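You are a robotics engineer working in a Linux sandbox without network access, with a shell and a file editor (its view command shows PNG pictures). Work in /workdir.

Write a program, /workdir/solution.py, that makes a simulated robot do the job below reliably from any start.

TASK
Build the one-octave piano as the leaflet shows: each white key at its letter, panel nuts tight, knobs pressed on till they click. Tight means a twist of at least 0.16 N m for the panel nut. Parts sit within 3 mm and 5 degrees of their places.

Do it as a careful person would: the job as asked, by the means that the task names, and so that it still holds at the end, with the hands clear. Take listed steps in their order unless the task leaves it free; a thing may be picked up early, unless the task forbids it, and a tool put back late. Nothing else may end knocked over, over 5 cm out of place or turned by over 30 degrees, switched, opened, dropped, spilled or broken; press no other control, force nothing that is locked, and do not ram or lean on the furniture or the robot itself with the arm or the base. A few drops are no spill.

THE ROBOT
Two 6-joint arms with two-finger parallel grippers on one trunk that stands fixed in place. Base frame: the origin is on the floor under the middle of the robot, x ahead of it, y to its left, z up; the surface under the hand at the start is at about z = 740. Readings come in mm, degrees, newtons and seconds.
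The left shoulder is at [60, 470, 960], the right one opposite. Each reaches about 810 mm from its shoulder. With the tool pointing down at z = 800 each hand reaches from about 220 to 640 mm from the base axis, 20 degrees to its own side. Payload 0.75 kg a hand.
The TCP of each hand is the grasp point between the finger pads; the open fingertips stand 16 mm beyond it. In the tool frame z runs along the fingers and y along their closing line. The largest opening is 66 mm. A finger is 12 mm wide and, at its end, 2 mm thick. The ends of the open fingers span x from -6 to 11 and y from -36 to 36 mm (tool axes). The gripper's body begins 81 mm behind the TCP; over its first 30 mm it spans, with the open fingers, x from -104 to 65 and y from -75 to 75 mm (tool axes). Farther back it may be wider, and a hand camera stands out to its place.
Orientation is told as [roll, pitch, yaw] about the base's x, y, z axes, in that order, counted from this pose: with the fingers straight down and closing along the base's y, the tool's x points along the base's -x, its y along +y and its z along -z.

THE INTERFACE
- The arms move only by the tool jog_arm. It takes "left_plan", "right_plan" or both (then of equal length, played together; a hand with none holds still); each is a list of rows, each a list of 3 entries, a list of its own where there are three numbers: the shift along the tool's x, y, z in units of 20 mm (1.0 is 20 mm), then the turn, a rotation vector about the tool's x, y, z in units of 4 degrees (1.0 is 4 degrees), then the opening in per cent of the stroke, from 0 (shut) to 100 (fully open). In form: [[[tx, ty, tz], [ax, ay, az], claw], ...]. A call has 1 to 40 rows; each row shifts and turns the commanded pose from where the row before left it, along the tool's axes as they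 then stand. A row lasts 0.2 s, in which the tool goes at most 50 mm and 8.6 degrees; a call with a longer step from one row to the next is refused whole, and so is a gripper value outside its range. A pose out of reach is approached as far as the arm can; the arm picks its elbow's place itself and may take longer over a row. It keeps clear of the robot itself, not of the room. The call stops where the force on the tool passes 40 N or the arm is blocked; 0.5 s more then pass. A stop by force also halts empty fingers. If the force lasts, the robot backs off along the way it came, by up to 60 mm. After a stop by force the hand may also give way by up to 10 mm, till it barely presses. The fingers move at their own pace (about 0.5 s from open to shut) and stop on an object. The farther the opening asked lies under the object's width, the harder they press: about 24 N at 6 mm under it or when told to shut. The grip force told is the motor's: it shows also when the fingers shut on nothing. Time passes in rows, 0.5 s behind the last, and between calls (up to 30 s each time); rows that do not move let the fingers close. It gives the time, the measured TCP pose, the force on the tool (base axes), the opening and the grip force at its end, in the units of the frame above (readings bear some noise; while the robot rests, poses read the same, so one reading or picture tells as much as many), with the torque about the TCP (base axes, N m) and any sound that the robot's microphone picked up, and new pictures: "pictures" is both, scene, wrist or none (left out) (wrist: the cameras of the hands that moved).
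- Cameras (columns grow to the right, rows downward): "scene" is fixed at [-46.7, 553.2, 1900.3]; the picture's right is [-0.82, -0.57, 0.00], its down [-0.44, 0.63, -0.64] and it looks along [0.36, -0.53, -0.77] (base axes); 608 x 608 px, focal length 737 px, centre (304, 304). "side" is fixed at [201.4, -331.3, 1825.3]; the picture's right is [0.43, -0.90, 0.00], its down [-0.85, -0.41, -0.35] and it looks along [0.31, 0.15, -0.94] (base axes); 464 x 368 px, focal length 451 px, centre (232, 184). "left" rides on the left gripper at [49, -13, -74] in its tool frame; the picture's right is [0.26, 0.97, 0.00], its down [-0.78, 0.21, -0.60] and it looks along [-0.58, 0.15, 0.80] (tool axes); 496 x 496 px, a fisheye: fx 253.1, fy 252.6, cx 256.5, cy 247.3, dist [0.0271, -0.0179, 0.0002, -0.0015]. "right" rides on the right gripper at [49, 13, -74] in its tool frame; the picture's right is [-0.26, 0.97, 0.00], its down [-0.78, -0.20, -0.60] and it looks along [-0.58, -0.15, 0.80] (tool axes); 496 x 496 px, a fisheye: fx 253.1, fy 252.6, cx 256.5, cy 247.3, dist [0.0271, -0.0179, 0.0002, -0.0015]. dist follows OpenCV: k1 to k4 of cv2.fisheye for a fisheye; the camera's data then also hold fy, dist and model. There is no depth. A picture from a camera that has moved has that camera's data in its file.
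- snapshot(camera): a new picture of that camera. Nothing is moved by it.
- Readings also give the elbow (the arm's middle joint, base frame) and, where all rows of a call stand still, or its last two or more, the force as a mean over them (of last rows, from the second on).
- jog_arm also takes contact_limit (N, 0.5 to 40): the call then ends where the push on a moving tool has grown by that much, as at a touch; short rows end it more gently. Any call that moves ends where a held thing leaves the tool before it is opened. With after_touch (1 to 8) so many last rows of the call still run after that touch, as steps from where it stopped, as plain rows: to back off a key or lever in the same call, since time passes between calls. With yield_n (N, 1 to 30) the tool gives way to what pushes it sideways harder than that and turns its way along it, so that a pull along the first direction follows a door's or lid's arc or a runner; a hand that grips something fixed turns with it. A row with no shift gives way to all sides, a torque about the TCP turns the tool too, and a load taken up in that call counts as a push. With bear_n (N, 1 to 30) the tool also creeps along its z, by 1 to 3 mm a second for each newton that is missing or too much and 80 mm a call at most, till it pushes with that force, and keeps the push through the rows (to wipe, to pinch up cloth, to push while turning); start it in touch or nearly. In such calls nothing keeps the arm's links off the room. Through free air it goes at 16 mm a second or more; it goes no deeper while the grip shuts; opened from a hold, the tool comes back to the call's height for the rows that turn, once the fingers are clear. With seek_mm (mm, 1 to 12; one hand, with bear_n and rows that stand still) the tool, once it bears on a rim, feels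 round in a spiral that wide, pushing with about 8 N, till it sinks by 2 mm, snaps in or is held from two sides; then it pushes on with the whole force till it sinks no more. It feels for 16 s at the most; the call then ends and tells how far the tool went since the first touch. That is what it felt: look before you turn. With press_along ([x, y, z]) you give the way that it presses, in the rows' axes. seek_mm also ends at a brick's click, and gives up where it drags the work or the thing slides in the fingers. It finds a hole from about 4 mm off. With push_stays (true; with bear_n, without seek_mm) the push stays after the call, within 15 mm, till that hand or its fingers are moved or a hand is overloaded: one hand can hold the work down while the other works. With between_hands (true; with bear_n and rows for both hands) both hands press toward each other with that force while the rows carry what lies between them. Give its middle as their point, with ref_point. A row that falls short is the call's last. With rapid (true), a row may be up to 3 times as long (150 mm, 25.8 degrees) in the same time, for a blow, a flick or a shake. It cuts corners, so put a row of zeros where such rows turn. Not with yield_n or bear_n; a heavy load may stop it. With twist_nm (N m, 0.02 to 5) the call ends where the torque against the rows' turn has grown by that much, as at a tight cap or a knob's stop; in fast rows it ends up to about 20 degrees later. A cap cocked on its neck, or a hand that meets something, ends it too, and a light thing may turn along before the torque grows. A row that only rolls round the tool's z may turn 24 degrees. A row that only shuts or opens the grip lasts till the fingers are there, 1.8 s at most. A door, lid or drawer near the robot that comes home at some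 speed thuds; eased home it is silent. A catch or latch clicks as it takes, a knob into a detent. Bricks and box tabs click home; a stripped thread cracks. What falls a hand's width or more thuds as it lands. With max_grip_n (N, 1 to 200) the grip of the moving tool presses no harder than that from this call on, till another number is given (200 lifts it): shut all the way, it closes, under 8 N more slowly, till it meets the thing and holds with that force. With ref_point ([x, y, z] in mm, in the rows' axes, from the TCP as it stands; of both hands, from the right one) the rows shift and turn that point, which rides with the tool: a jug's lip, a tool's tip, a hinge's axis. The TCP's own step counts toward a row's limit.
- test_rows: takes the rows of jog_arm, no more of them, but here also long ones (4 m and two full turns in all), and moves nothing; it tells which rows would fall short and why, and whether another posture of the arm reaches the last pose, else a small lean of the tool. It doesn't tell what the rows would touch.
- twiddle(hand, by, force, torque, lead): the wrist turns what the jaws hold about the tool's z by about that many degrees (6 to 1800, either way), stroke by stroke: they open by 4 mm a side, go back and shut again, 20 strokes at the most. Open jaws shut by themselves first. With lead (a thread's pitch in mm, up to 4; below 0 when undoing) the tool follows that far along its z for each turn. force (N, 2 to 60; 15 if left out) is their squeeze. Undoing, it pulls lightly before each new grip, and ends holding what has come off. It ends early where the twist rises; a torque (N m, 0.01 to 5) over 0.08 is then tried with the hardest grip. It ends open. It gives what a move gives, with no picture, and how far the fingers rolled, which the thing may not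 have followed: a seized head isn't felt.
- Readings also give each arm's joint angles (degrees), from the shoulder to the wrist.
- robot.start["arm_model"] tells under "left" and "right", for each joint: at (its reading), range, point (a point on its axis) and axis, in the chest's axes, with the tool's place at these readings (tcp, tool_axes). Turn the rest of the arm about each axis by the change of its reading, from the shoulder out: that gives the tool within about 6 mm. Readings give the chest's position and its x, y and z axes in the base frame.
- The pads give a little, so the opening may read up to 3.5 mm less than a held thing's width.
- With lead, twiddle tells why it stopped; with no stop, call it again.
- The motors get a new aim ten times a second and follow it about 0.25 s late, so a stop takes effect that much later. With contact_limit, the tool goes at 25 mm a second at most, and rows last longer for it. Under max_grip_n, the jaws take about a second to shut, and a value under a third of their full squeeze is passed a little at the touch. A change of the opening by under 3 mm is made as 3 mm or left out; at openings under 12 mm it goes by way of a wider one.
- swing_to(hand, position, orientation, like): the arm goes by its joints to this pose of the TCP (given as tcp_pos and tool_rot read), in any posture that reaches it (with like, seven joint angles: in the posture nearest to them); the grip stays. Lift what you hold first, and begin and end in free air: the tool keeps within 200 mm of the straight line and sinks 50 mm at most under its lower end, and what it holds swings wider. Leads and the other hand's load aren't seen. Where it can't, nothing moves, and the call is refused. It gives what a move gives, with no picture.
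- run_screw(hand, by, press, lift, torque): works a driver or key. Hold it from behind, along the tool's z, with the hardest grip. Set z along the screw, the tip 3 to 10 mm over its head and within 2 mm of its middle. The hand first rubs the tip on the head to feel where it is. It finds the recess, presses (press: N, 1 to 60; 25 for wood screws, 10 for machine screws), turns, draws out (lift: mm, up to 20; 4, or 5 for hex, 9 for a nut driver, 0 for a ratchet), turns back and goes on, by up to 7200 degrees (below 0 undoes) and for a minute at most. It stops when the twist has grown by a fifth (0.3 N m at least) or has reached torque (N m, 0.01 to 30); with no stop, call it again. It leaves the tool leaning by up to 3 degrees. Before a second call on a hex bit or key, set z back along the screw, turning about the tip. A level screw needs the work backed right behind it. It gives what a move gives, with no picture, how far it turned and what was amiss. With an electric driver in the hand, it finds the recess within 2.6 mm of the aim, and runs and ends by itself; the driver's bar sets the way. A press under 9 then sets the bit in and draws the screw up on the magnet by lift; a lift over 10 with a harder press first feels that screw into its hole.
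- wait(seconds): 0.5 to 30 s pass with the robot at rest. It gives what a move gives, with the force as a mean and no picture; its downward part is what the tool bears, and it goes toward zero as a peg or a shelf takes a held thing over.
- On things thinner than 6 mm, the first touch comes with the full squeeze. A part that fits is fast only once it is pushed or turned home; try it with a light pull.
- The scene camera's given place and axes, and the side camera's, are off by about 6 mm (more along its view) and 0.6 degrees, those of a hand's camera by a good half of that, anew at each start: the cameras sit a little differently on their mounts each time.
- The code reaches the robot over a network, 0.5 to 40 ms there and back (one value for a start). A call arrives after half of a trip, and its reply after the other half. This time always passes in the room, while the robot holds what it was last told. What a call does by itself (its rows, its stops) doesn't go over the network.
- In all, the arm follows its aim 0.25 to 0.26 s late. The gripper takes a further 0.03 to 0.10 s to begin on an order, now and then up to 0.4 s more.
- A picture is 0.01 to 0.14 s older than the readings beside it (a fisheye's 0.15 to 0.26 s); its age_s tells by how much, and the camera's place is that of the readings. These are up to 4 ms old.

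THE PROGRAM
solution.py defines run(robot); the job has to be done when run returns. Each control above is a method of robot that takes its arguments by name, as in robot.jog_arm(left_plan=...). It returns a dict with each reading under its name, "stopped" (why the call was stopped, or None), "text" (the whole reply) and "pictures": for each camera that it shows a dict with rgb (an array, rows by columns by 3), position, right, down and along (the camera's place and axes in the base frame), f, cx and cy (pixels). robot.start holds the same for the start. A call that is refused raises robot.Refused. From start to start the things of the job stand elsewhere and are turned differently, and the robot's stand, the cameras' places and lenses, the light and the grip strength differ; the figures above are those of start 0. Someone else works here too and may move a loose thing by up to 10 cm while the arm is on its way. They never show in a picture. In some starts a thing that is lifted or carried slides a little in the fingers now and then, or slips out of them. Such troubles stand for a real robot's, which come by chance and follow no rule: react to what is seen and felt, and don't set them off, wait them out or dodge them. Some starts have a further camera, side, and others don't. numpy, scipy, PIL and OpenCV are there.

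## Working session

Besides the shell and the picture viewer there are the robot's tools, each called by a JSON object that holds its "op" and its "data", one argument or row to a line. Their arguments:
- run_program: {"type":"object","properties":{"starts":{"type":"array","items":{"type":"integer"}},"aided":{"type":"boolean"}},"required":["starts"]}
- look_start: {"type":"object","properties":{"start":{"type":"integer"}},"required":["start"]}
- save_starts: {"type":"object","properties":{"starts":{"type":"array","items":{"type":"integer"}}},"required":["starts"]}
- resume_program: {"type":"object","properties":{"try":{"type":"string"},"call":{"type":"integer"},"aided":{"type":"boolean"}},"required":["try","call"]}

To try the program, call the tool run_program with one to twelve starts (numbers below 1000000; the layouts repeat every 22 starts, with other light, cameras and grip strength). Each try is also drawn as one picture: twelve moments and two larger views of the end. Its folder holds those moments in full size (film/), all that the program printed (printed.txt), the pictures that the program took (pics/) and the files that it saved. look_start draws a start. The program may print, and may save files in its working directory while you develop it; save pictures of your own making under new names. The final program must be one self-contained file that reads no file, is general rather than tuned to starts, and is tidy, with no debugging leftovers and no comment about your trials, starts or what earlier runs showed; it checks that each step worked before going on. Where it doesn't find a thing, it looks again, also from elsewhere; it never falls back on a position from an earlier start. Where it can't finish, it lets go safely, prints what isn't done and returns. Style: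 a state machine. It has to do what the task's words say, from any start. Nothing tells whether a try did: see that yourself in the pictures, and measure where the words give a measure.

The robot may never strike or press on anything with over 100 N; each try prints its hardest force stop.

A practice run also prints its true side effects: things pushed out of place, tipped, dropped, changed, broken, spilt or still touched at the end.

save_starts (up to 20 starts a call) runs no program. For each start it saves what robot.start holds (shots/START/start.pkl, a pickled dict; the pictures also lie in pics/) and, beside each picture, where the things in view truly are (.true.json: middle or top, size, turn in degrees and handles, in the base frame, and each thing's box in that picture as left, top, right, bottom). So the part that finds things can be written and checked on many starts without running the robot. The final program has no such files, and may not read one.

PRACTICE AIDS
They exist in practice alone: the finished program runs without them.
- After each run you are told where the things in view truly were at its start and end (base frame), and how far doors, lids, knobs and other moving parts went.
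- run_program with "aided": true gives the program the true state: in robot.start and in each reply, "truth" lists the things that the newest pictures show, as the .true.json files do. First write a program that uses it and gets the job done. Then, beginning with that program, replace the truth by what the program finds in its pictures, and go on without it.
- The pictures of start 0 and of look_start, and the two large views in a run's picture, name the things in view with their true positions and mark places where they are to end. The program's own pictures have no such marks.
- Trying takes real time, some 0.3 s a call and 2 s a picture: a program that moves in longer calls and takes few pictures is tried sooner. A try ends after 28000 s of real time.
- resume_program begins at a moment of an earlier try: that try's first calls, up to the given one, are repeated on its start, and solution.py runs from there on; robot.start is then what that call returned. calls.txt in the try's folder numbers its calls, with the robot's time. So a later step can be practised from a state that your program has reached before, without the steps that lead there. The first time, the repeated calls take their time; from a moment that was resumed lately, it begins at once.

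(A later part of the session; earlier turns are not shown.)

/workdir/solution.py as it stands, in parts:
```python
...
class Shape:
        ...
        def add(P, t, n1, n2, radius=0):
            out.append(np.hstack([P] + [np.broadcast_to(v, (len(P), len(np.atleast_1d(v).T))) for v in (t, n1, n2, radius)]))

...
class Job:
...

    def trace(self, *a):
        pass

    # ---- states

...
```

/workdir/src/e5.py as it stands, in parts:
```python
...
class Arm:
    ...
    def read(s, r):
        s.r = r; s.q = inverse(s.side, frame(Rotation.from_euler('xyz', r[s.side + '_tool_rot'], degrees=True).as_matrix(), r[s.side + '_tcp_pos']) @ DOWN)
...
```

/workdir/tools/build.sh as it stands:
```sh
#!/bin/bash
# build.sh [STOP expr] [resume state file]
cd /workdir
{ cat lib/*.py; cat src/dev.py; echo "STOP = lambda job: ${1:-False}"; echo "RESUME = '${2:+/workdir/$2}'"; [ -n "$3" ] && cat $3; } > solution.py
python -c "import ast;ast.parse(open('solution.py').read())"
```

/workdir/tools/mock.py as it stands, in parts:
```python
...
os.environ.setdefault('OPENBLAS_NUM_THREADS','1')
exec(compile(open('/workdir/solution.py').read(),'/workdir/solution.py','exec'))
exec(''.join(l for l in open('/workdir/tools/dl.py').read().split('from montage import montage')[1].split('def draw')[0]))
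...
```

```bash
cd /workdir; grep -l "Traceback\|Error" runs/0[2-4]*/printed.txt runs/0[2-4]*/log.txt 2>/dev/null | head -20; cat > tools/final.sh <<'E'
#!/bin/bash
cd /workdir
cat lib/*.py | python -c "
import sys,re
s=sys.stdin.read()
s=s.replace('    def trace(self, *a):\n        pass\n\n','')
s=re.sub(r'^ *self\.trace\(.*\n','',s,flags=re.M)
assert 'trace' not in s
open('solution.py','w').write(s.rstrip()+'\n')
"
python - <<'P'
import ast,re,collections
s=open('/workdir/solution.py').read(); t=ast.parse(s)
words=collections.Counter(re.findall(r'\w+',s))
names=set()
for n in ast.walk(t):
    if isinstance(n,(ast.FunctionDef,ast.ClassDef)): names.add(n.name)
    if isinstance(n,ast.Name) and isinstance(n.ctx,ast.Store): names.add(n.id)
    if isinstance(n,ast.Attribute) and isinstance(n.ctx,ast.Store): names.add(n.attr)
    if isinstance(n,ast.alias): names.add(n.asname or n.name)
print('once only:',sorted(x for x in names if words[x]<2))
for f in ast.walk(t):
    if isinstance(f,ast.FunctionDef):
        st={n.id for n in ast.walk(f) if isinstance(n,ast.Name) and isinstance(n.ctx,ast.Store)}|{a.arg for a in f.args.args}
        ld={n.id for n in ast.walk(f) if isinstance(n,ast.Name) and isinstance(n.ctx,ast.Load)}
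        if st-ld-{'_','self'}: print('unused in',f.name,st-ld-{'_','self'})
at={n.attr for n in ast.walk(t) if isinstance(n,ast.Attribute) and isinstance(n.ctx,ast.Store)}-{n.attr for n in ast.walk(t) if isinstance(n,ast.Attribute) and isinstance(n.ctx,ast.Load)}
print('attrs never read',at, len(s.splitlines()),'lines, longest',max(map(len,s.splitlines())))
P
E
chmod +x tools/final.sh; tools/final.sh; cp -r lib old/lib_041; tools/build.sh "_R.clock>4800" "" src/drop2.py
```

```text
runs/024_start7/printed.txt
runs/031_start39/printed.txt
runs/031_start39/log.txt
once only: ['check', 'choose', 'finish', 'recover', 'retake', 'run', 'screw', 'survey', 'tighten', 'track']
attrs never read set() 2359 lines, longest 157
```

```bash
cd /workdir; tail -n 12 runs/024_start7/printed.txt | cut -c1-200; tail -n 12 runs/031_start39/printed.txt | cut -c1-200
```

```text
Traceback (most recent call last):
  File "solution.py", line 1790, in run
    if 'PREPARE' in globals(): PREPARE(_J)
                               ~~~~~~~^^^^
  File "solution.py", line 1820, in PREPARE
    _say(F, dq, arm.hand.q - q0, r['right_mean force'], r['right_ft_torque'])
                                 ~^^^^^^^^^^^^^^^^^^^^
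KeyError: 'right_mean force'
    job.step()
    ~~~~~~~~^^
  File "solution.py", line 1625, in step
    self.state = getattr(self, self.state.name.lower())()
                 ~~~~~~~~~~~~~~~~~~~~~~~~~~~~~~~~~~~~~~^^
  File "solution.py", line 1944, in screw
    if not arm.roll_to(STROKE, 8, THREAD_PITCH, twist_nm=0.14) and arm.gap > self.leg.grip.width - 4.5:
           ~~~~~~~~~~~^^^^^^^^^^^^^^^^^^^^^^^^^^^^^^^^^^^^^^^^
  File "solution.py", line 2156, in _r
    raise SystemError
SystemError
```

{"op": "run_program", "data": {
  "starts": [33,34,35,36,37,38,39,40,41,42,43,44]
}}

```text
start 33: the program ran to its end; ended at 1927 s after 858 calls; force stops 0; side effects: oct nut0 on the floor; picture: runs/042_start33/film.png
truly, at the start (base frame, mm): piano case middle [612.0, -119.0, 773.0], turned -84.0 degrees; contact board middle [449.0, -131.0, 745.0], turned -99.0 degrees; white piano key middle [570.0, -368.0, 752.0], turned -89.0 degrees; white piano key middle [413.0, -5.0, 752.0], turned -92.0 degrees; white piano key middle [661.0, 176.0, 752.0], turned -95.0 degrees; white piano key middle [640.0, -284.0, 752.0], turned -97.0 degrees; white piano key middle [418.0, -369.0, 752.0], turned -89.0 degrees; white piano key middle [572.0, 276.0, 752.0], turned 101.0 degrees; white piano key middle [423.0, -315.0, 752.0], turned -90.0 degrees; wide piano key middle [578.0, 38.0, 752.0], turned -89.0 degrees; black piano key middle [604.0, 105.0, 752.0], turned -114.0 degrees; black piano key middle [395.0, 75.0, 752.0], turned 62.0 degrees; black piano key middle [652.0, -490.0, 752.0], turned -19.0 degrees; black piano key middle [369.0, 147.0, 752.0], turned -102.0 degrees; black piano key middle [576.0, -488.0, 752.0], turned -139.0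 degrees; top panel middle [350.0, -169.0, 758.0], turned -87.0 degrees
truly, at the end (base frame, mm): piano case middle [475.0, -227.0, 773.0], turned -92.0 degrees; contact board middle [443.0, -226.0, 755.0], turned -92.0 degrees; white piano key middle [468.0, -144.0, 772.0], turned -93.0 degrees; white piano key middle [467.0, -167.0, 772.0], turned -93.0 degrees; white piano key middle [466.0, -191.0, 772.0], turned -93.0 degrees; white piano key middle [465.0, -215.0, 772.0], turned -93.0 degrees; white piano key middle [464.0, -238.0, 772.0], turned -93.0 degrees; white piano key middle [463.0, -262.0, 772.0], turned -94.0 degrees; white piano key middle [462.0, -285.0, 772.0], turned -93.0 degrees; wide piano key middle [461.0, -309.0, 772.0], turned -93.0 degrees; black piano key middle [482.0, -278.0, 772.0], turned -93.0 degrees; black piano key middle [484.0, -224.0, 772.0], turned -93.0 degrees; black piano key middle [486.0, -183.0, 772.0], turned -93.0 degrees; black piano key middle [483.0, -251.0, 772.0], turned -93.0 degrees; black piano key middle [487.0, -154.0, 772.0], turned -93.0 degrees; top panel middle [529.0, -230.0, 790.0], turned -93.0 degrees
key E: the left arm was stopped (stopped in row 7 (left hand): the held thing left the tool; the commanded pose is now the measured one)
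key G: practice drop
black key 1: practice drop
top panel: practice drop
right nut: practice drop
Not done: right nut, red knob, yellow knob, green knob

start 34: the program ran to its end; ended at 2455 s after 1099 calls; force stops 0; side effects: none; picture: runs/042_start34/film.png
truly, at the start (base frame, mm): piano case middle [615.0, -140.0, 773.0], turned 89.0 degrees; contact board middle [462.0, -135.0, 745.0], turned -83.0 degrees; white piano key middle [567.0, -372.0, 752.0], turned -91.0 degrees; white piano key middle [399.0, 52.0, 752.0], turned -91.0 degrees; white piano key middle [650.0, 158.0, 752.0], turned -95.0 degrees; white piano key middle [580.0, -300.0, 752.0], turned -80.0 degrees; white piano key middle [378.0, -364.0, 752.0], turned -89.0 degrees; white piano key middle [733.0, 249.0, 752.0], turned 127.0 degrees; white piano key middle [435.0, -316.0, 752.0], turned -89.0 degrees; wide piano key middle [580.0, 18.0, 752.0], turned -87.0 degrees; black piano key middle [648.0, 70.0, 752.0], turned -78.0 degrees; black piano key middle [490.0, 148.0, 752.0], turned 89.0 degrees; black piano key middle [691.0, -390.0, 752.0], turned 177.0 degrees; black piano key middle [493.0, 224.0, 752.0], turned -84.0 degrees; black piano key middle [601.0, -565.0, 752.0], turned -78.0 degrees; top panel middle [356.0, -167.0, 758.0], turned -78.0 degrees
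truly, at the end (base frame, mm): piano case middle [509.0, -169.0, 773.0], turned 107.0 degrees; contact board middle [540.0, -159.0, 755.0], turned 107.0 degrees; white piano key middle [544.0, -244.0, 772.0], turned 108.0 degrees; white piano key middle [537.0, -222.0, 772.0], turned 107.0 degrees; white piano key middle [530.0, -200.0, 772.0], turned 107.0 degrees; white piano key middle [523.0, -177.0, 772.0], turned 107.0 degrees; white piano key middle [516.0, -154.0, 772.0], turned 107.0 degrees; white piano key middle [509.0, -132.0, 772.0], turned 107.0 degrees; white piano key middle [502.0, -109.0, 772.0], turned 107.0 degrees; wide piano key middle [496.0, -87.0, 772.0], turned 107.0 degrees; black piano key middle [485.0, -123.0, 772.0], turned 107.0 degrees; black piano key middle [514.0, -214.0, 772.0], turned 107.0 degrees; black piano key middle [493.0, -149.0, 772.0], turned 107.0 degrees; black piano key middle [522.0, -241.0, 772.0], turned 107.0 degrees; black piano key middle [501.0, -174.0, 772.0], turned 107.0 degrees; top panel middle [459.0, -184.0, 790.0], turned 107.0 degrees
wide key C: practice drop
black key 2: practice drop
black key 5: it has slid in the fingers
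left nut: practice drop
green knob: practice drop
The piano is built.

start 35: the program ran to its end; ended at 2374 s after 1095 calls; force stops 0; side effects: none; picture: runs/042_start35/film.png
truly, at the start (base frame, mm): piano case middle [557.0, -152.0, 773.0], turned -85.0 degrees; contact board middle [398.0, -171.0, 745.0], turned -91.0 degrees; white piano key middle [625.0, -369.0, 752.0], turned 91.0 degrees; white piano key middle [344.0, 35.0, 752.0], turned -81.0 degrees; white piano key middle [662.0, 121.0, 752.0], turned -86.0 degrees; white piano key middle [521.0, -313.0, 752.0], turned -83.0 degrees; white piano key middle [381.0, -428.0, 752.0], turned -75.0 degrees; white piano key middle [431.0, 241.0, 752.0], turned 92.0 degrees; white piano key middle [358.0, -316.0, 752.0], turned -83.0 degrees; wide piano key middle [577.0, 28.0, 752.0], turned -69.0 degrees; black piano key middle [518.0, 116.0, 752.0], turned -93.0 degrees; black piano key middle [522.0, 164.0, 752.0], turned -83.0 degrees; black piano key middle [593.0, -457.0, 752.0], turned -111.0 degrees; black piano key middle [346.0, 147.0, 752.0], turned -126.0 degrees; black piano key middle [527.0, -567.0, 752.0], turned -3.0 degrees; top panel middle [312.0, -123.0, 758.0], turned -82.0 degrees
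truly, at the end (base frame, mm): piano case middle [483.0, -210.0, 773.0], turned -68.0 degrees; contact board middle [453.0, -222.0, 755.0], turned -68.0 degrees; white piano key middle [442.0, -138.0, 772.0], turned -69.0 degrees; white piano key middle [451.0, -159.0, 772.0], turned -69.0 degrees; white piano key middle [460.0, -181.0, 772.0], turned -68.0 degrees; white piano key middle [469.0, -204.0, 772.0], turned -68.0 degrees; white piano key middle [477.0, -225.0, 772.0], turned -68.0 degrees; white piano key middle [486.0, -247.0, 772.0], turned -68.0 degrees; white piano key middle [495.0, -269.0, 772.0], turned -68.0 degrees; wide piano key middle [504.0, -290.0, 772.0], turned -68.0 degrees; black piano key middle [511.0, -254.0, 772.0], turned -68.0 degrees; black piano key middle [500.0, -229.0, 772.0], turned -68.0 degrees; black piano key middle [475.0, -165.0, 772.0], turned -68.0 degrees; black piano key middle [490.0, -204.0, 772.0], turned -68.0 degrees; black piano key middle [464.0, -139.0, 772.0], turned -69.0 degrees; top panel middle [533.0, -190.0, 790.0], turned -68.0 degrees
key G: practice drop
black key 4: practice drop
left nut: practice drop
yellow knob: practice drop
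The piano is built.

start 36: the program ran to its end; ended at 2430 s after 1110 calls; force stops 0; side effects: none; picture: runs/042_start36/film.png
truly, at the start (base frame, mm): piano case middle [565.0, -138.0, 773.0], turned -83.0 degrees; contact board middle [412.0, -101.0, 745.0], turned -97.0 degrees; white piano key middle [527.0, -361.0, 752.0], turned -95.0 degrees; white piano key middle [386.0, 28.0, 752.0], turned -89.0 degrees; white piano key middle [623.0, 147.0, 752.0], turned 93.0 degrees; white piano key middle [518.0, -298.0, 752.0], turned -84.0 degrees; white piano key middle [377.0, -376.0, 752.0], turned -91.0 degrees; white piano key middle [652.0, 278.0, 752.0], turned 162.0 degrees; white piano key middle [372.0, -290.0, 752.0], turned -94.0 degrees; wide piano key middle [531.0, 39.0, 752.0], turned -94.0 degrees; black piano key middle [642.0, 101.0, 752.0], turned 93.0 degrees; black piano key middle [489.0, 102.0, 752.0], turned -74.0 degrees; black piano key middle [470.0, -476.0, 752.0], turned 100.0 degrees; black piano key middle [475.0, 238.0, 752.0], turned -153.0 degrees; black piano key middle [646.0, -382.0, 752.0], turned 54.0 degrees; top panel middle [307.0, -134.0, 758.0], turned -78.0 degrees
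truly, at the end (base frame, mm): piano case middle [464.0, -209.0, 773.0], turned -80.0 degrees; contact board middle [433.0, -215.0, 755.0], turned -80.0 degrees; white piano key middle [439.0, -129.0, 772.0], turned -80.0 degrees; white piano key middle [443.0, -153.0, 772.0], turned -80.0 degrees; white piano key middle [448.0, -176.0, 772.0], turned -80.0 degrees; white piano key middle [452.0, -199.0, 772.0], turned -80.0 degrees; white piano key middle [456.0, -222.0, 772.0], turned -80.0 degrees; white piano key middle [460.0, -245.0, 772.0], turned -80.0 degrees; white piano key middle [464.0, -269.0, 772.0], turned -80.0 degrees; wide piano key middle [468.0, -292.0, 772.0], turned -80.0 degrees; black piano key middle [483.0, -257.0, 772.0], turned -80.0 degrees; black piano key middle [478.0, -231.0, 772.0], turned -80.0 degrees; black piano key middle [465.0, -164.0, 772.0], turned -80.0 degrees; black piano key middle [473.0, -204.0, 772.0], turned -80.0 degrees; black piano key middle [460.0, -136.0, 772.0], turned -80.0 degrees; top panel middle [516.0, -200.0, 790.0], turned -80.0 degrees
key C: practice drop
black key 3: practice drop
right nut: practice drop
red knob: practice drop
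The piano is built.

start 37: the program ran to its end; ended at 2486 s after 1098 calls; force stops 0; side effects: none; picture: runs/042_start37/film.png
truly, at the start (base frame, mm): piano case middle [609.0, -145.0, 773.0], turned -98.0 degrees; contact board middle [460.0, -193.0, 745.0], turned -95.0 degrees; white piano key middle [664.0, -408.0, 752.0], turned -99.0 degrees; white piano key middle [435.0, 32.0, 752.0], turned 90.0 degrees; white piano key middle [587.0, 129.0, 752.0], turned -93.0 degrees; white piano key middle [612.0, -318.0, 752.0], turned -75.0 degrees; white piano key middle [429.0, -370.0, 752.0], turned 86.0 degrees; white piano key middle [583.0, 224.0, 752.0], turned 112.0 degrees; white piano key middle [423.0, -315.0, 752.0], turned -90.0 degrees; wide piano key middle [636.0, 34.0, 752.0], turned -91.0 degrees; black piano key middle [642.0, 86.0, 752.0], turned -94.0 degrees; black piano key middle [434.0, 85.0, 752.0], turned -103.0 degrees; black piano key middle [668.0, -476.0, 752.0], turned 53.0 degrees; black piano key middle [453.0, 196.0, 752.0], turned -9.0 degrees; black piano key middle [553.0, -549.0, 752.0], turned 159.0 degrees; top panel middle [365.0, -159.0, 758.0], turned -87.0 degrees
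truly, at the end (base frame, mm): piano case middle [494.0, -248.0, 773.0], turned -94.0 degrees; contact board middle [462.0, -245.0, 755.0], turned -94.0 degrees; white piano key middle [488.0, -164.0, 772.0], turned -95.0 degrees; white piano key middle [486.0, -187.0, 772.0], turned -95.0 degrees; white piano key middle [485.0, -211.0, 772.0], turned -95.0 degrees; white piano key middle [483.0, -235.0, 772.0], turned -95.0 degrees; white piano key middle [482.0, -258.0, 772.0], turned -95.0 degrees; white piano key middle [481.0, -282.0, 772.0], turned -95.0 degrees; white piano key middle [479.0, -305.0, 772.0], turned -94.0 degrees; wide piano key middle [477.0, -329.0, 772.0], turned -95.0 degrees; black piano key middle [499.0, -298.0, 772.0], turned -94.0 degrees; black piano key middle [503.0, -245.0, 772.0], turned -94.0 degrees; black piano key middle [507.0, -175.0, 772.0], turned -94.0 degrees; black piano key middle [501.0, -271.0, 772.0], turned -94.0 degrees; black piano key middle [505.0, -203.0, 772.0], turned -94.0 degrees; top panel middle [547.0, -251.0, 790.0], turned -94.0 degrees
key C: practice drop
black key 3: practice drop
left nut: practice drop
green knob: practice drop
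The piano is built.

start 38: the program ran to its end; ended at 2197 s after 990 calls; force stops 0; side effects: none; picture: runs/042_start38/film.png
truly, at the start (base frame, mm): piano case middle [557.0, -187.0, 773.0], turned -102.0 degrees; contact board middle [390.0, -192.0, 745.0], turned 85.0 degrees; white piano key middle [592.0, -420.0, 752.0], turned -104.0 degrees; white piano key middle [351.0, -21.0, 752.0], turned -83.0 degrees; white piano key middle [595.0, 127.0, 752.0], turned 120.0 degrees; white piano key middle [564.0, -355.0, 752.0], turned -94.0 degrees; white piano key middle [432.0, -430.0, 752.0], turned -86.0 degrees; white piano key middle [546.0, 209.0, 752.0], turned -81.0 degrees; white piano key middle [331.0, -350.0, 752.0], turned -96.0 degrees; wide piano key middle [567.0, -19.0, 752.0], turned -96.0 degrees; black piano key middle [602.0, 41.0, 752.0], turned -89.0 degrees; black piano key middle [370.0, 39.0, 752.0], turned -104.0 degrees; black piano key middle [550.0, -506.0, 752.0], turned -108.0 degrees; black piano key middle [345.0, 101.0, 752.0], turned -67.0 degrees; black piano key middle [649.0, -594.0, 752.0], turned -132.0 degrees; top panel middle [315.0, -196.0, 758.0], turned -90.0 degrees
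truly, at the end (base frame, mm): piano case middle [463.0, -241.0, 773.0], turned -103.0 degrees; contact board middle [432.0, -233.0, 755.0], turned -103.0 degrees; white piano key middle [472.0, -158.0, 772.0], turned -104.0 degrees; white piano key middle [466.0, -181.0, 772.0], turned -104.0 degrees; white piano key middle [461.0, -204.0, 772.0], turned -104.0 degrees; white piano key middle [455.0, -227.0, 772.0], turned -104.0 degrees; white piano key middle [450.0, -250.0, 772.0], turned -104.0 degrees; white piano key middle [445.0, -273.0, 772.0], turned -104.0 degrees; white piano key middle [439.0, -296.0, 772.0], turned -104.0 degrees; wide piano key middle [433.0, -319.0, 772.0], turned -104.0 degrees; black piano key middle [461.0, -292.0, 772.0], turned -104.0 degrees; black piano key middle [482.0, -200.0, 772.0], turned -104.0 degrees; black piano key middle [489.0, -172.0, 772.0], turned -104.0 degrees; black piano key middle [467.0, -266.0, 772.0], turned -104.0 degrees; black piano key middle [473.0, -240.0, 772.0], turned -104.0 degrees; top panel middle [516.0, -253.0, 790.0], turned -103.0 degrees
key A: practice drop
black key 3: practice drop
right nut: practice drop
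red knob: practice drop
Not done: red knob, yellow knob, green knob

start 39: the program ran to its end; ended at 1901 s after 817 calls; force stops 0; side effects: none; picture: runs/042_start39/film.png
truly, at the start (base frame, mm): piano case middle [610.0, -117.0, 773.0], turned 86.0 degrees; contact board middle [455.0, -136.0, 745.0], turned 99.0 degrees; white piano key middle [585.0, -368.0, 752.0], turned -83.0 degrees; white piano key middle [429.0, 43.0, 752.0], turned -90.0 degrees; white piano key middle [587.0, 165.0, 752.0], turned -65.0 degrees; white piano key middle [590.0, -311.0, 752.0], turned 91.0 degrees; white piano key middle [411.0, -375.0, 752.0], turned -100.0 degrees; white piano key middle [677.0, 274.0, 752.0], turned -115.0 degrees; white piano key middle [415.0, -304.0, 752.0], turned -99.0 degrees; wide piano key middle [624.0, 44.0, 752.0], turned -85.0 degrees; black piano key middle [633.0, 92.0, 752.0], turned -85.0 degrees; black piano key middle [438.0, 94.0, 752.0], turned -93.0 degrees; black piano key middle [598.0, -421.0, 752.0], turned -106.0 degrees; black piano key middle [445.0, 184.0, 752.0], turned -99.0 degrees; black piano key middle [535.0, -543.0, 752.0], turned 18.0 degrees; top panel middle [349.0, -130.0, 758.0], turned -90.0 degrees
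truly, at the end (base frame, mm): piano case middle [528.0, -163.0, 773.0], turned 94.0 degrees; contact board middle [561.0, -161.0, 755.0], turned 94.0 degrees; white piano key middle [545.0, -244.0, 772.0], turned 94.0 degrees; white piano key middle [543.0, -221.0, 772.0], turned 94.0 degrees; white piano key middle [542.0, -197.0, 772.0], turned 94.0 degrees; white piano key middle [540.0, -174.0, 772.0], turned 94.0 degrees; white piano key middle [539.0, -150.0, 772.0], turned 94.0 degrees; white piano key middle [537.0, -127.0, 772.0], turned 93.0 degrees; white piano key middle [536.0, -104.0, 772.0], turned 93.0 degrees; wide piano key middle [535.0, -80.0, 772.0], turned 93.0 degrees; black piano key middle [516.0, -113.0, 772.0], turned 93.0 degrees; black piano key middle [518.0, -140.0, 772.0], turned 93.0 degrees; black piano key middle [522.0, -207.0, 772.0], turned 94.0 degrees; black piano key middle [520.0, -166.0, 772.0], turned 94.0 degrees; black piano key middle [524.0, -236.0, 772.0], turned 94.0 degrees; top panel middle [385.0, -154.0, 755.0], turned -83.0 degrees
key D: practice drop
black key 1: practice drop
top panel: practice drop
top panel: the right hand has met something
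top panel: the fingers did not get down round the top panel
Not done: top panel, left nut, right nut, red knob, yellow knob, green knob

start 40: the program ran to its end; ended at 2688 s after 1142 calls; force stops 0; side effects: none; picture: runs/042_start40/film.png
truly, at the start (base frame, mm): piano case middle [593.0, -129.0, 773.0], turned 82.0 degrees; contact board middle [456.0, -150.0, 745.0], turned -91.0 degrees; white piano key middle [623.0, -377.0, 752.0], turned -88.0 degrees; white piano key middle [431.0, 52.0, 752.0], turned -88.0 degrees; white piano key middle [612.0, 149.0, 752.0], turned -99.0 degrees; white piano key middle [600.0, -309.0, 752.0], turned -76.0 degrees; white piano key middle [428.0, -398.0, 752.0], turned -103.0 degrees; white piano key middle [726.0, 245.0, 752.0], turned 178.0 degrees; white piano key middle [408.0, -311.0, 752.0], turned -92.0 degrees; wide piano key middle [610.0, 30.0, 752.0], turned -94.0 degrees; black piano key middle [580.0, 93.0, 752.0], turned -107.0 degrees; black piano key middle [405.0, 97.0, 752.0], turned -90.0 degrees; black piano key middle [610.0, -444.0, 752.0], turned -104.0 degrees; black piano key middle [479.0, 140.0, 752.0], turned -83.0 degrees; black piano key middle [523.0, -550.0, 752.0], turned 69.0 degrees; top panel middle [371.0, -151.0, 758.0], turned -98.0 degrees
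truly, at the end (base frame, mm): piano case middle [526.0, -167.0, 773.0], turned 103.0 degrees; contact board middle [558.0, -159.0, 755.0], turned 103.0 degrees; white piano key middle [555.0, -245.0, 772.0], turned 102.0 degrees; white piano key middle [549.0, -222.0, 772.0], turned 102.0 degrees; white piano key middle [544.0, -198.0, 772.0], turned 104.0 degrees; white piano key middle [539.0, -176.0, 772.0], turned 103.0 degrees; white piano key middle [533.0, -153.0, 772.0], turned 103.0 degrees; white piano key middle [528.0, -130.0, 772.0], turned 103.0 degrees; white piano key middle [523.0, -107.0, 772.0], turned 103.0 degrees; wide piano key middle [518.0, -84.0, 772.0], turned 103.0 degrees; black piano key middle [505.0, -120.0, 772.0], turned 103.0 degrees; black piano key middle [518.0, -172.0, 772.0], turned 103.0 degrees; black piano key middle [533.0, -240.0, 772.0], turned 103.0 degrees; black piano key middle [511.0, -146.0, 772.0], turned 103.0 degrees; black piano key middle [527.0, -212.0, 772.0], turned 103.0 degrees; top panel middle [475.0, -178.0, 790.0], turned 103.0 degrees
key D: practice drop
black key 3: practice drop
top panel: the right arm was stopped (stopped in row 5 (right hand): the held thing left the tool; the commanded pose is now the measured one)
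left nut: practice drop
red knob: practice drop
The piano is built.

start 41: the program ran to its end; ended at 2617 s after 1138 calls; force stops 0; side effects: none; picture: runs/042_start41/film.png
truly, at the start (base frame, mm): piano case middle [600.0, -135.0, 773.0], turned -95.0 degrees; contact board middle [462.0, -180.0, 745.0], turned -87.0 degrees; white piano key middle [609.0, -366.0, 752.0], turned -92.0 degrees; white piano key middle [381.0, 9.0, 752.0], turned -99.0 degrees; white piano key middle [589.0, 160.0, 752.0], turned -87.0 degrees; white piano key middle [594.0, -302.0, 752.0], turned -92.0 degrees; white piano key middle [406.0, -362.0, 752.0], turned -100.0 degrees; white piano key middle [530.0, 261.0, 752.0], turned 33.0 degrees; white piano key middle [379.0, -308.0, 752.0], turned -87.0 degrees; wide piano key middle [603.0, 36.0, 752.0], turned -95.0 degrees; black piano key middle [627.0, 78.0, 752.0], turned -89.0 degrees; black piano key middle [443.0, 64.0, 752.0], turned -76.0 degrees; black piano key middle [589.0, -412.0, 752.0], turned -78.0 degrees; black piano key middle [392.0, 131.0, 752.0], turned -80.0 degrees; black piano key middle [750.0, -422.0, 752.0], turned 79.0 degrees; top panel middle [349.0, -158.0, 758.0], turned -94.0 degrees
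truly, at the end (base frame, mm): piano case middle [461.0, -239.0, 773.0], turned -102.0 degrees; contact board middle [430.0, -232.0, 755.0], turned -102.0 degrees; white piano key middle [467.0, -156.0, 772.0], turned -103.0 degrees; white piano key middle [463.0, -179.0, 772.0], turned -103.0 degrees; white piano key middle [458.0, -202.0, 772.0], turned -102.0 degrees; white piano key middle [453.0, -225.0, 772.0], turned -102.0 degrees; white piano key middle [448.0, -248.0, 772.0], turned -103.0 degrees; white piano key middle [443.0, -271.0, 772.0], turned -102.0 degrees; white piano key middle [438.0, -294.0, 772.0], turned -103.0 degrees; wide piano key middle [432.0, -317.0, 772.0], turned -103.0 degrees; black piano key middle [459.0, -290.0, 772.0], turned -103.0 degrees; black piano key middle [479.0, -197.0, 772.0], turned -103.0 degrees; black piano key middle [486.0, -170.0, 772.0], turned -102.0 degrees; black piano key middle [471.0, -238.0, 772.0], turned -102.0 degrees; black piano key middle [465.0, -264.0, 772.0], turned -102.0 degrees; top panel middle [512.0, -251.0, 790.0], turned -102.0 degrees
key D: practice drop
black key 3: practice drop
left nut: practice drop
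right nut: the right arm was stopped (stopped in row 9 (right hand): the held thing left the tool; the commanded pose is now the measured one)
red knob: practice drop
The piano is built.

start 42: the program ran to its end; ended at 2679 s after 1204 calls; force stops 0; side effects: none; picture: runs/042_start42/film.png
truly, at the start (base frame, mm): piano case middle [552.0, -115.0, 773.0], turned -88.0 degrees; contact board middle [402.0, -91.0, 745.0], turned -88.0 degrees; white piano key middle [601.0, -369.0, 752.0], turned -95.0 degrees; white piano key middle [337.0, 43.0, 752.0], turned -89.0 degrees; white piano key middle [531.0, 194.0, 752.0], turned 78.0 degrees; white piano key middle [644.0, -300.0, 752.0], turned 87.0 degrees; white piano key middle [374.0, -376.0, 752.0], turned -79.0 degrees; white piano key middle [511.0, 282.0, 752.0], turned -53.0 degrees; white piano key middle [445.0, -312.0, 752.0], turned -99.0 degrees; wide piano key middle [519.0, 45.0, 752.0], turned -89.0 degrees; black piano key middle [498.0, 109.0, 752.0], turned -76.0 degrees; black piano key middle [355.0, 101.0, 752.0], turned -98.0 degrees; black piano key middle [536.0, -452.0, 752.0], turned -121.0 degrees; black piano key middle [367.0, 152.0, 752.0], turned -70.0 degrees; black piano key middle [630.0, -559.0, 752.0], turned -29.0 degrees; top panel middle [308.0, -115.0, 758.0], turned -92.0 degrees
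truly, at the end (base frame, mm): piano case middle [448.0, -184.0, 773.0], turned -79.0 degrees; contact board middle [417.0, -190.0, 755.0], turned -79.0 degrees; white piano key middle [421.0, -104.0, 772.0], turned -79.0 degrees; white piano key middle [426.0, -127.0, 772.0], turned -79.0 degrees; white piano key middle [431.0, -151.0, 772.0], turned -79.0 degrees; white piano key middle [435.0, -174.0, 772.0], turned -79.0 degrees; white piano key middle [440.0, -197.0, 772.0], turned -79.0 degrees; white piano key middle [444.0, -220.0, 772.0], turned -79.0 degrees; white piano key middle [449.0, -243.0, 772.0], turned -79.0 degrees; wide piano key middle [454.0, -266.0, 772.0], turned -79.0 degrees; black piano key middle [462.0, -204.0, 772.0], turned -79.0 degrees; black piano key middle [457.0, -178.0, 772.0], turned -79.0 degrees; black piano key middle [443.0, -110.0, 772.0], turned -79.0 degrees; black piano key middle [448.0, -138.0, 772.0], turned -79.0 degrees; black piano key middle [467.0, -231.0, 772.0], turned -79.0 degrees; top panel middle [500.0, -172.0, 790.0], turned -79.0 degrees
key A: practice drop
black key 4: practice drop
right nut: practice drop
right nut: the right arm was stopped (stopped in row 4 (right hand): the held thing left the tool; the commanded pose is now the measured one)
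red knob: practice drop
red knob: it has slid in the fingers
The piano is built.

start 43: the program ran to its end; ended at 2584 s after 1078 calls; force stops 0; side effects: none; picture: runs/042_start43/film.png
truly, at the start (base frame, mm): piano case middle [558.0, -128.0, 773.0], turned -82.0 degrees; contact board middle [402.0, -105.0, 745.0], turned -89.0 degrees; white piano key middle [558.0, -358.0, 752.0], turned -87.0 degrees; white piano key middle [365.0, 34.0, 752.0], turned -92.0 degrees; white piano key middle [531.0, 124.0, 752.0], turned -88.0 degrees; white piano key middle [543.0, -297.0, 752.0], turned -78.0 degrees; white piano key middle [373.0, -367.0, 752.0], turned -89.0 degrees; white piano key middle [705.0, 118.0, 752.0], turned 108.0 degrees; white piano key middle [390.0, -301.0, 752.0], turned 92.0 degrees; wide piano key middle [584.0, 44.0, 752.0], turned -93.0 degrees; black piano key middle [555.0, 82.0, 752.0], turned -90.0 degrees; black piano key middle [316.0, 73.0, 752.0], turned -90.0 degrees; black piano key middle [559.0, -462.0, 752.0], turned -63.0 degrees; black piano key middle [367.0, 171.0, 752.0], turned 2.0 degrees; black piano key middle [419.0, -525.0, 752.0], turned 84.0 degrees; top panel middle [316.0, -124.0, 758.0], turned -93.0 degrees
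truly, at the end (base frame, mm): piano case middle [464.0, -215.0, 773.0], turned -79.0 degrees; contact board middle [432.0, -221.0, 755.0], turned -79.0 degrees; white piano key middle [437.0, -135.0, 772.0], turned -79.0 degrees; white piano key middle [441.0, -159.0, 772.0], turned -79.0 degrees; white piano key middle [446.0, -182.0, 772.0], turned -79.0 degrees; white piano key middle [451.0, -205.0, 772.0], turned -80.0 degrees; white piano key middle [455.0, -228.0, 772.0], turned -79.0 degrees; white piano key middle [460.0, -251.0, 772.0], turned -79.0 degrees; white piano key middle [464.0, -274.0, 772.0], turned -79.0 degrees; wide piano key middle [469.0, -298.0, 772.0], turned -79.0 degrees; black piano key middle [482.0, -262.0, 772.0], turned -79.0 degrees; black piano key middle [464.0, -169.0, 772.0], turned -80.0 degrees; black piano key middle [458.0, -141.0, 772.0], turned -80.0 degrees; black piano key middle [477.0, -236.0, 772.0], turned -79.0 degrees; black piano key middle [472.0, -210.0, 772.0], turned -79.0 degrees; top panel middle [516.0, -204.0, 790.0], turned -79.0 degrees
contact board: practice drop
contact board: the right arm was stopped (stopped in row 5 (right hand): the held thing left the tool; the commanded pose is now the measured one)
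key F: practice drop
black key 2: practice drop
right nut: practice drop
yellow knob: practice drop
The piano is built.

start 44: the program ran to its end; ended at 2313 s after 1100 calls; force stops 0; side effects: none; picture: runs/042_start44/film.png
truly, at the start (base frame, mm): piano case middle [590.0, -127.0, 773.0], turned -92.0 degrees; contact board middle [455.0, -93.0, 745.0], turned -88.0 degrees; white piano key middle [570.0, -360.0, 752.0], turned -91.0 degrees; white piano key middle [406.0, 41.0, 752.0], turned -84.0 degrees; white piano key middle [626.0, 177.0, 752.0], turned -120.0 degrees; white piano key middle [608.0, -298.0, 752.0], turned -82.0 degrees; white piano key middle [425.0, -395.0, 752.0], turned -93.0 degrees; white piano key middle [630.0, 254.0, 752.0], turned -90.0 degrees; white piano key middle [405.0, -296.0, 752.0], turned 77.0 degrees; wide piano key middle [585.0, 40.0, 752.0], turned -98.0 degrees; black piano key middle [621.0, 91.0, 752.0], turned -88.0 degrees; black piano key middle [476.0, 97.0, 752.0], turned -98.0 degrees; black piano key middle [707.0, -425.0, 752.0], turned -55.0 degrees; black piano key middle [503.0, 217.0, 752.0], turned -72.0 degrees; black piano key middle [686.0, -522.0, 752.0], turned -10.0 degrees; top panel middle [366.0, -126.0, 758.0], turned -95.0 degrees
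truly, at the end (base frame, mm): piano case middle [472.0, -243.0, 773.0], turned -103.0 degrees; contact board middle [441.0, -236.0, 755.0], turned -103.0 degrees; white piano key middle [480.0, -160.0, 772.0], turned -104.0 degrees; white piano key middle [474.0, -183.0, 772.0], turned -104.0 degrees; white piano key middle [469.0, -206.0, 772.0], turned -104.0 degrees; white piano key middle [464.0, -229.0, 772.0], turned -104.0 degrees; white piano key middle [459.0, -252.0, 772.0], turned -103.0 degrees; white piano key middle [454.0, -275.0, 772.0], turned -103.0 degrees; white piano key middle [449.0, -298.0, 772.0], turned -103.0 degrees; wide piano key middle [443.0, -321.0, 772.0], turned -103.0 degrees; black piano key middle [469.0, -294.0, 772.0], turned -104.0 degrees; black piano key middle [481.0, -242.0, 772.0], turned -104.0 degrees; black piano key middle [498.0, -174.0, 772.0], turned -103.0 degrees; black piano key middle [491.0, -202.0, 772.0], turned -103.0 degrees; black piano key middle [475.0, -268.0, 772.0], turned -104.0 degrees; top panel middle [523.0, -256.0, 790.0], turned -103.0 degrees
key G: practice drop
black key 2: practice drop
right nut: practice drop
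yellow knob: practice drop
The piano is built.
```

```bash
cd /workdir; for s in 38 39 33; do echo "== $s"; n=$(grep -n "DROP" runs/042_start$s/log.txt | tail -1 | cut -d: -f1); tail -n +$n runs/042_start$s/log.txt | grep -v " look " | cut -c1-170 | head -70; done
```

```text
== 38
[970 2108s] DROP red knob right angle 14 [ 362.21 -587.29  794.97]
[972 2112s]    TROUBLE practice drop
[972 2112s] RECOVER red knob 
[974 2116s] TRACK red knob 
[979 2134s]    located 1.6961984796505298 (array([ 360.15, -649.7 ,  741.58]), 4.426684083859757, -109.8532792668014)
[982 2162s]    located 1.6770346354199261 (array([ 360.03, -649.56,  741.  ]), 3.363693043177572, -140.80451202097834)
[982 2162s] CLEAR red knob 
[983 2178s] CLEAR red knob 
[984 2183s] CLEAR red knob 
[987 2189s] CLEAR red knob 
[987 2189s] FINISH red knob 
[990 2197s] end; real 3471 s, cpu 244 s
== 39
[653 1470s] DROP top panel right angle 7 [ 381.89 -151.79  798.63]
[655 1474s]    TROUBLE practice drop
[655 1474s] RECOVER top panel 
[657 1478s] TRACK top panel 
[660 1494s]    located 1.4435018521668324 (array([ 381.92, -155.96,  751.96]), 14.374121494395439, -83.04898661512946)
[665 1528s]    located 1.4019348208565847 (array([ 381.7 , -155.91,  752.25]), 14.679984783698682, -83.04863871016201)
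[665 1528s] CLEAR top panel 
[665 1528s] PULL top panel tip [107.5  33.   37. ] from [ 509.17 -167.75] 103 to [ 528.81 -164.9 ] 98
[670 1556s]    down [-0.93  0.61  0.16]
[676 1567s] PICK top panel right tip [0.  0.  1.2] lean -0 head 180 span 58 open 63 
[681 1578s]    TROUBLE the right hand has met something
[681 1578s] RECOVER top panel 
[683 1587s] TRACK top panel 
[683 1587s] CLEAR top panel 
[683 1587s] PULL top panel tip [75. 79. 38.] from [ 519.23 -161.79] 98 to [ 531.39 -157.33] 95
[689 1605s]    down [0.31 0.19 0.01]
[697 1620s] CLEAR top panel 
[697 1620s] PULL top panel tip [75. 79. 38.] from [ 524.86 -158.48] 95 to [ 536.67 -153.92] 92
[702 1636s]    down [-0.54 -0.42  0.02]
[708 1649s] PULL top panel tip [-25.  79.  38.] from [ 530.87 -155.57] 91 to [ 525.02 -169.72] 94
[713 1663s]    down [-0.08  0.64  0.45]
[719 1676s] CLEAR top panel 
[719 1676s] PULL top panel tip [75. 79. 38.] from [ 524.18 -161.16] 94 to [ 538.19 -160.36] 91
[724 1693s]    down [-0.42 -0.91 -0.29]
[732 1708s] PULL top panel tip [75. 79. 38.] from [ 530.34 -159.33] 91 to [ 525.35 -170.34] 94
[737 1722s]    down [0.28 0.16 0.18]
[743 1736s] CLEAR top panel 
[743 1736s] PULL top panel tip [75. 79. 38.] from [ 524.52 -163.49] 94 to [ 538.58 -162.7 ] 91
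[748 1750s]    down [0.3  0.18 0.37]
[754 1763s] PULL top panel tip [75. 79. 38.] from [ 530.32 -160.26] 91 to [ 525.31 -171.25] 94
[759 1777s]    down [-0.19 -0.85 -0.25]
[767 1792s] CLEAR top panel 
[767 1792s] PULL top panel tip [75. 79. 38.] from [ 524.76 -164.27] 94 to [ 536.53 -159.7 ] 91
[772 1807s]    down [ 0.48 -0.66  0.45]
[778 1820s] PULL top panel tip [-25.  79.  38.] from [ 531.21 -160.84] 91 to [ 529.88 -175.1 ] 93
[783 1834s]    down [-1.64 -0.82 -0.34]
[787 1839s]    down [-1.23 -0.32 -0.19]
[793 1852s] PICK top panel right tip [-25.     0.     1.64] lean -5 head 180 span 58 open 63 
[800 1865s]    down [ 2.09 -0.01 -5.69]
[804 1870s]    down [ 3.47  0.81 -7.43]
[808 1875s]    down [ 2.69  0.23 -6.22]
[809 1876s]    TROUBLE the fingers did not get down round the top panel
[809 1876s] RECOVER top panel 
[811 1880s] TRACK top panel 
[811 1880s] CLEAR top panel 
[812 1884s] CLEAR top panel 
[813 1889s] CLEAR top panel 
[814 1894s] CLEAR top panel 
[814 1894s] FINISH top panel 
[817 1901s] end; real 2786 s, cpu 218 s
== 33
[796 1669s] DROP right nut right angle 49 [ 472.56 -360.47  812.95]
[797 1671s] CALL jog_arm {'pictures': 'none'} right_mean force: [1.68, 0.06, 0.47] | right_ft_torque: [-0.03, 0.1, 0.08] | right_finger_gap: 66.1 | right_grip_force: 0.0 
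[798 1673s]    TROUBLE practice drop
[798 1673s] RECOVER right nut 
[800 1677s] TRACK right nut 
[803 1689s]    located 0 None
[806 1704s]    located 0 None
[811 1720s]    located 0 None
[814 1736s]    located 0 None
[817 1751s]    located 0 None
[822 1768s]    located 0 None
[825 1782s]    located 0 None
[828 1798s]    located 0 None
[837 1825s]    located 0 None
[840 1839s]    located 0 None
[844 1858s]    located 0 None
[847 1872s]    located -0.46004203012955597 (array([598.33, 387.65, 780.9 ]), 84.90958420296, -43.985752580327855)
[852 1894s]    located 0.6484121299955411 (array([369.97, 484.85, 750.61]), 90.15021914295939, 96.61943155590869)
[855 1914s]    located -0.4136910827243144 (array([608.99, 377.26, 777.37]), 93.98387197647891, -172.00221433886279)
[855 1914s] FINISH right nut 
[858 1927s] end; real 3188 s, cpu 236 s
```

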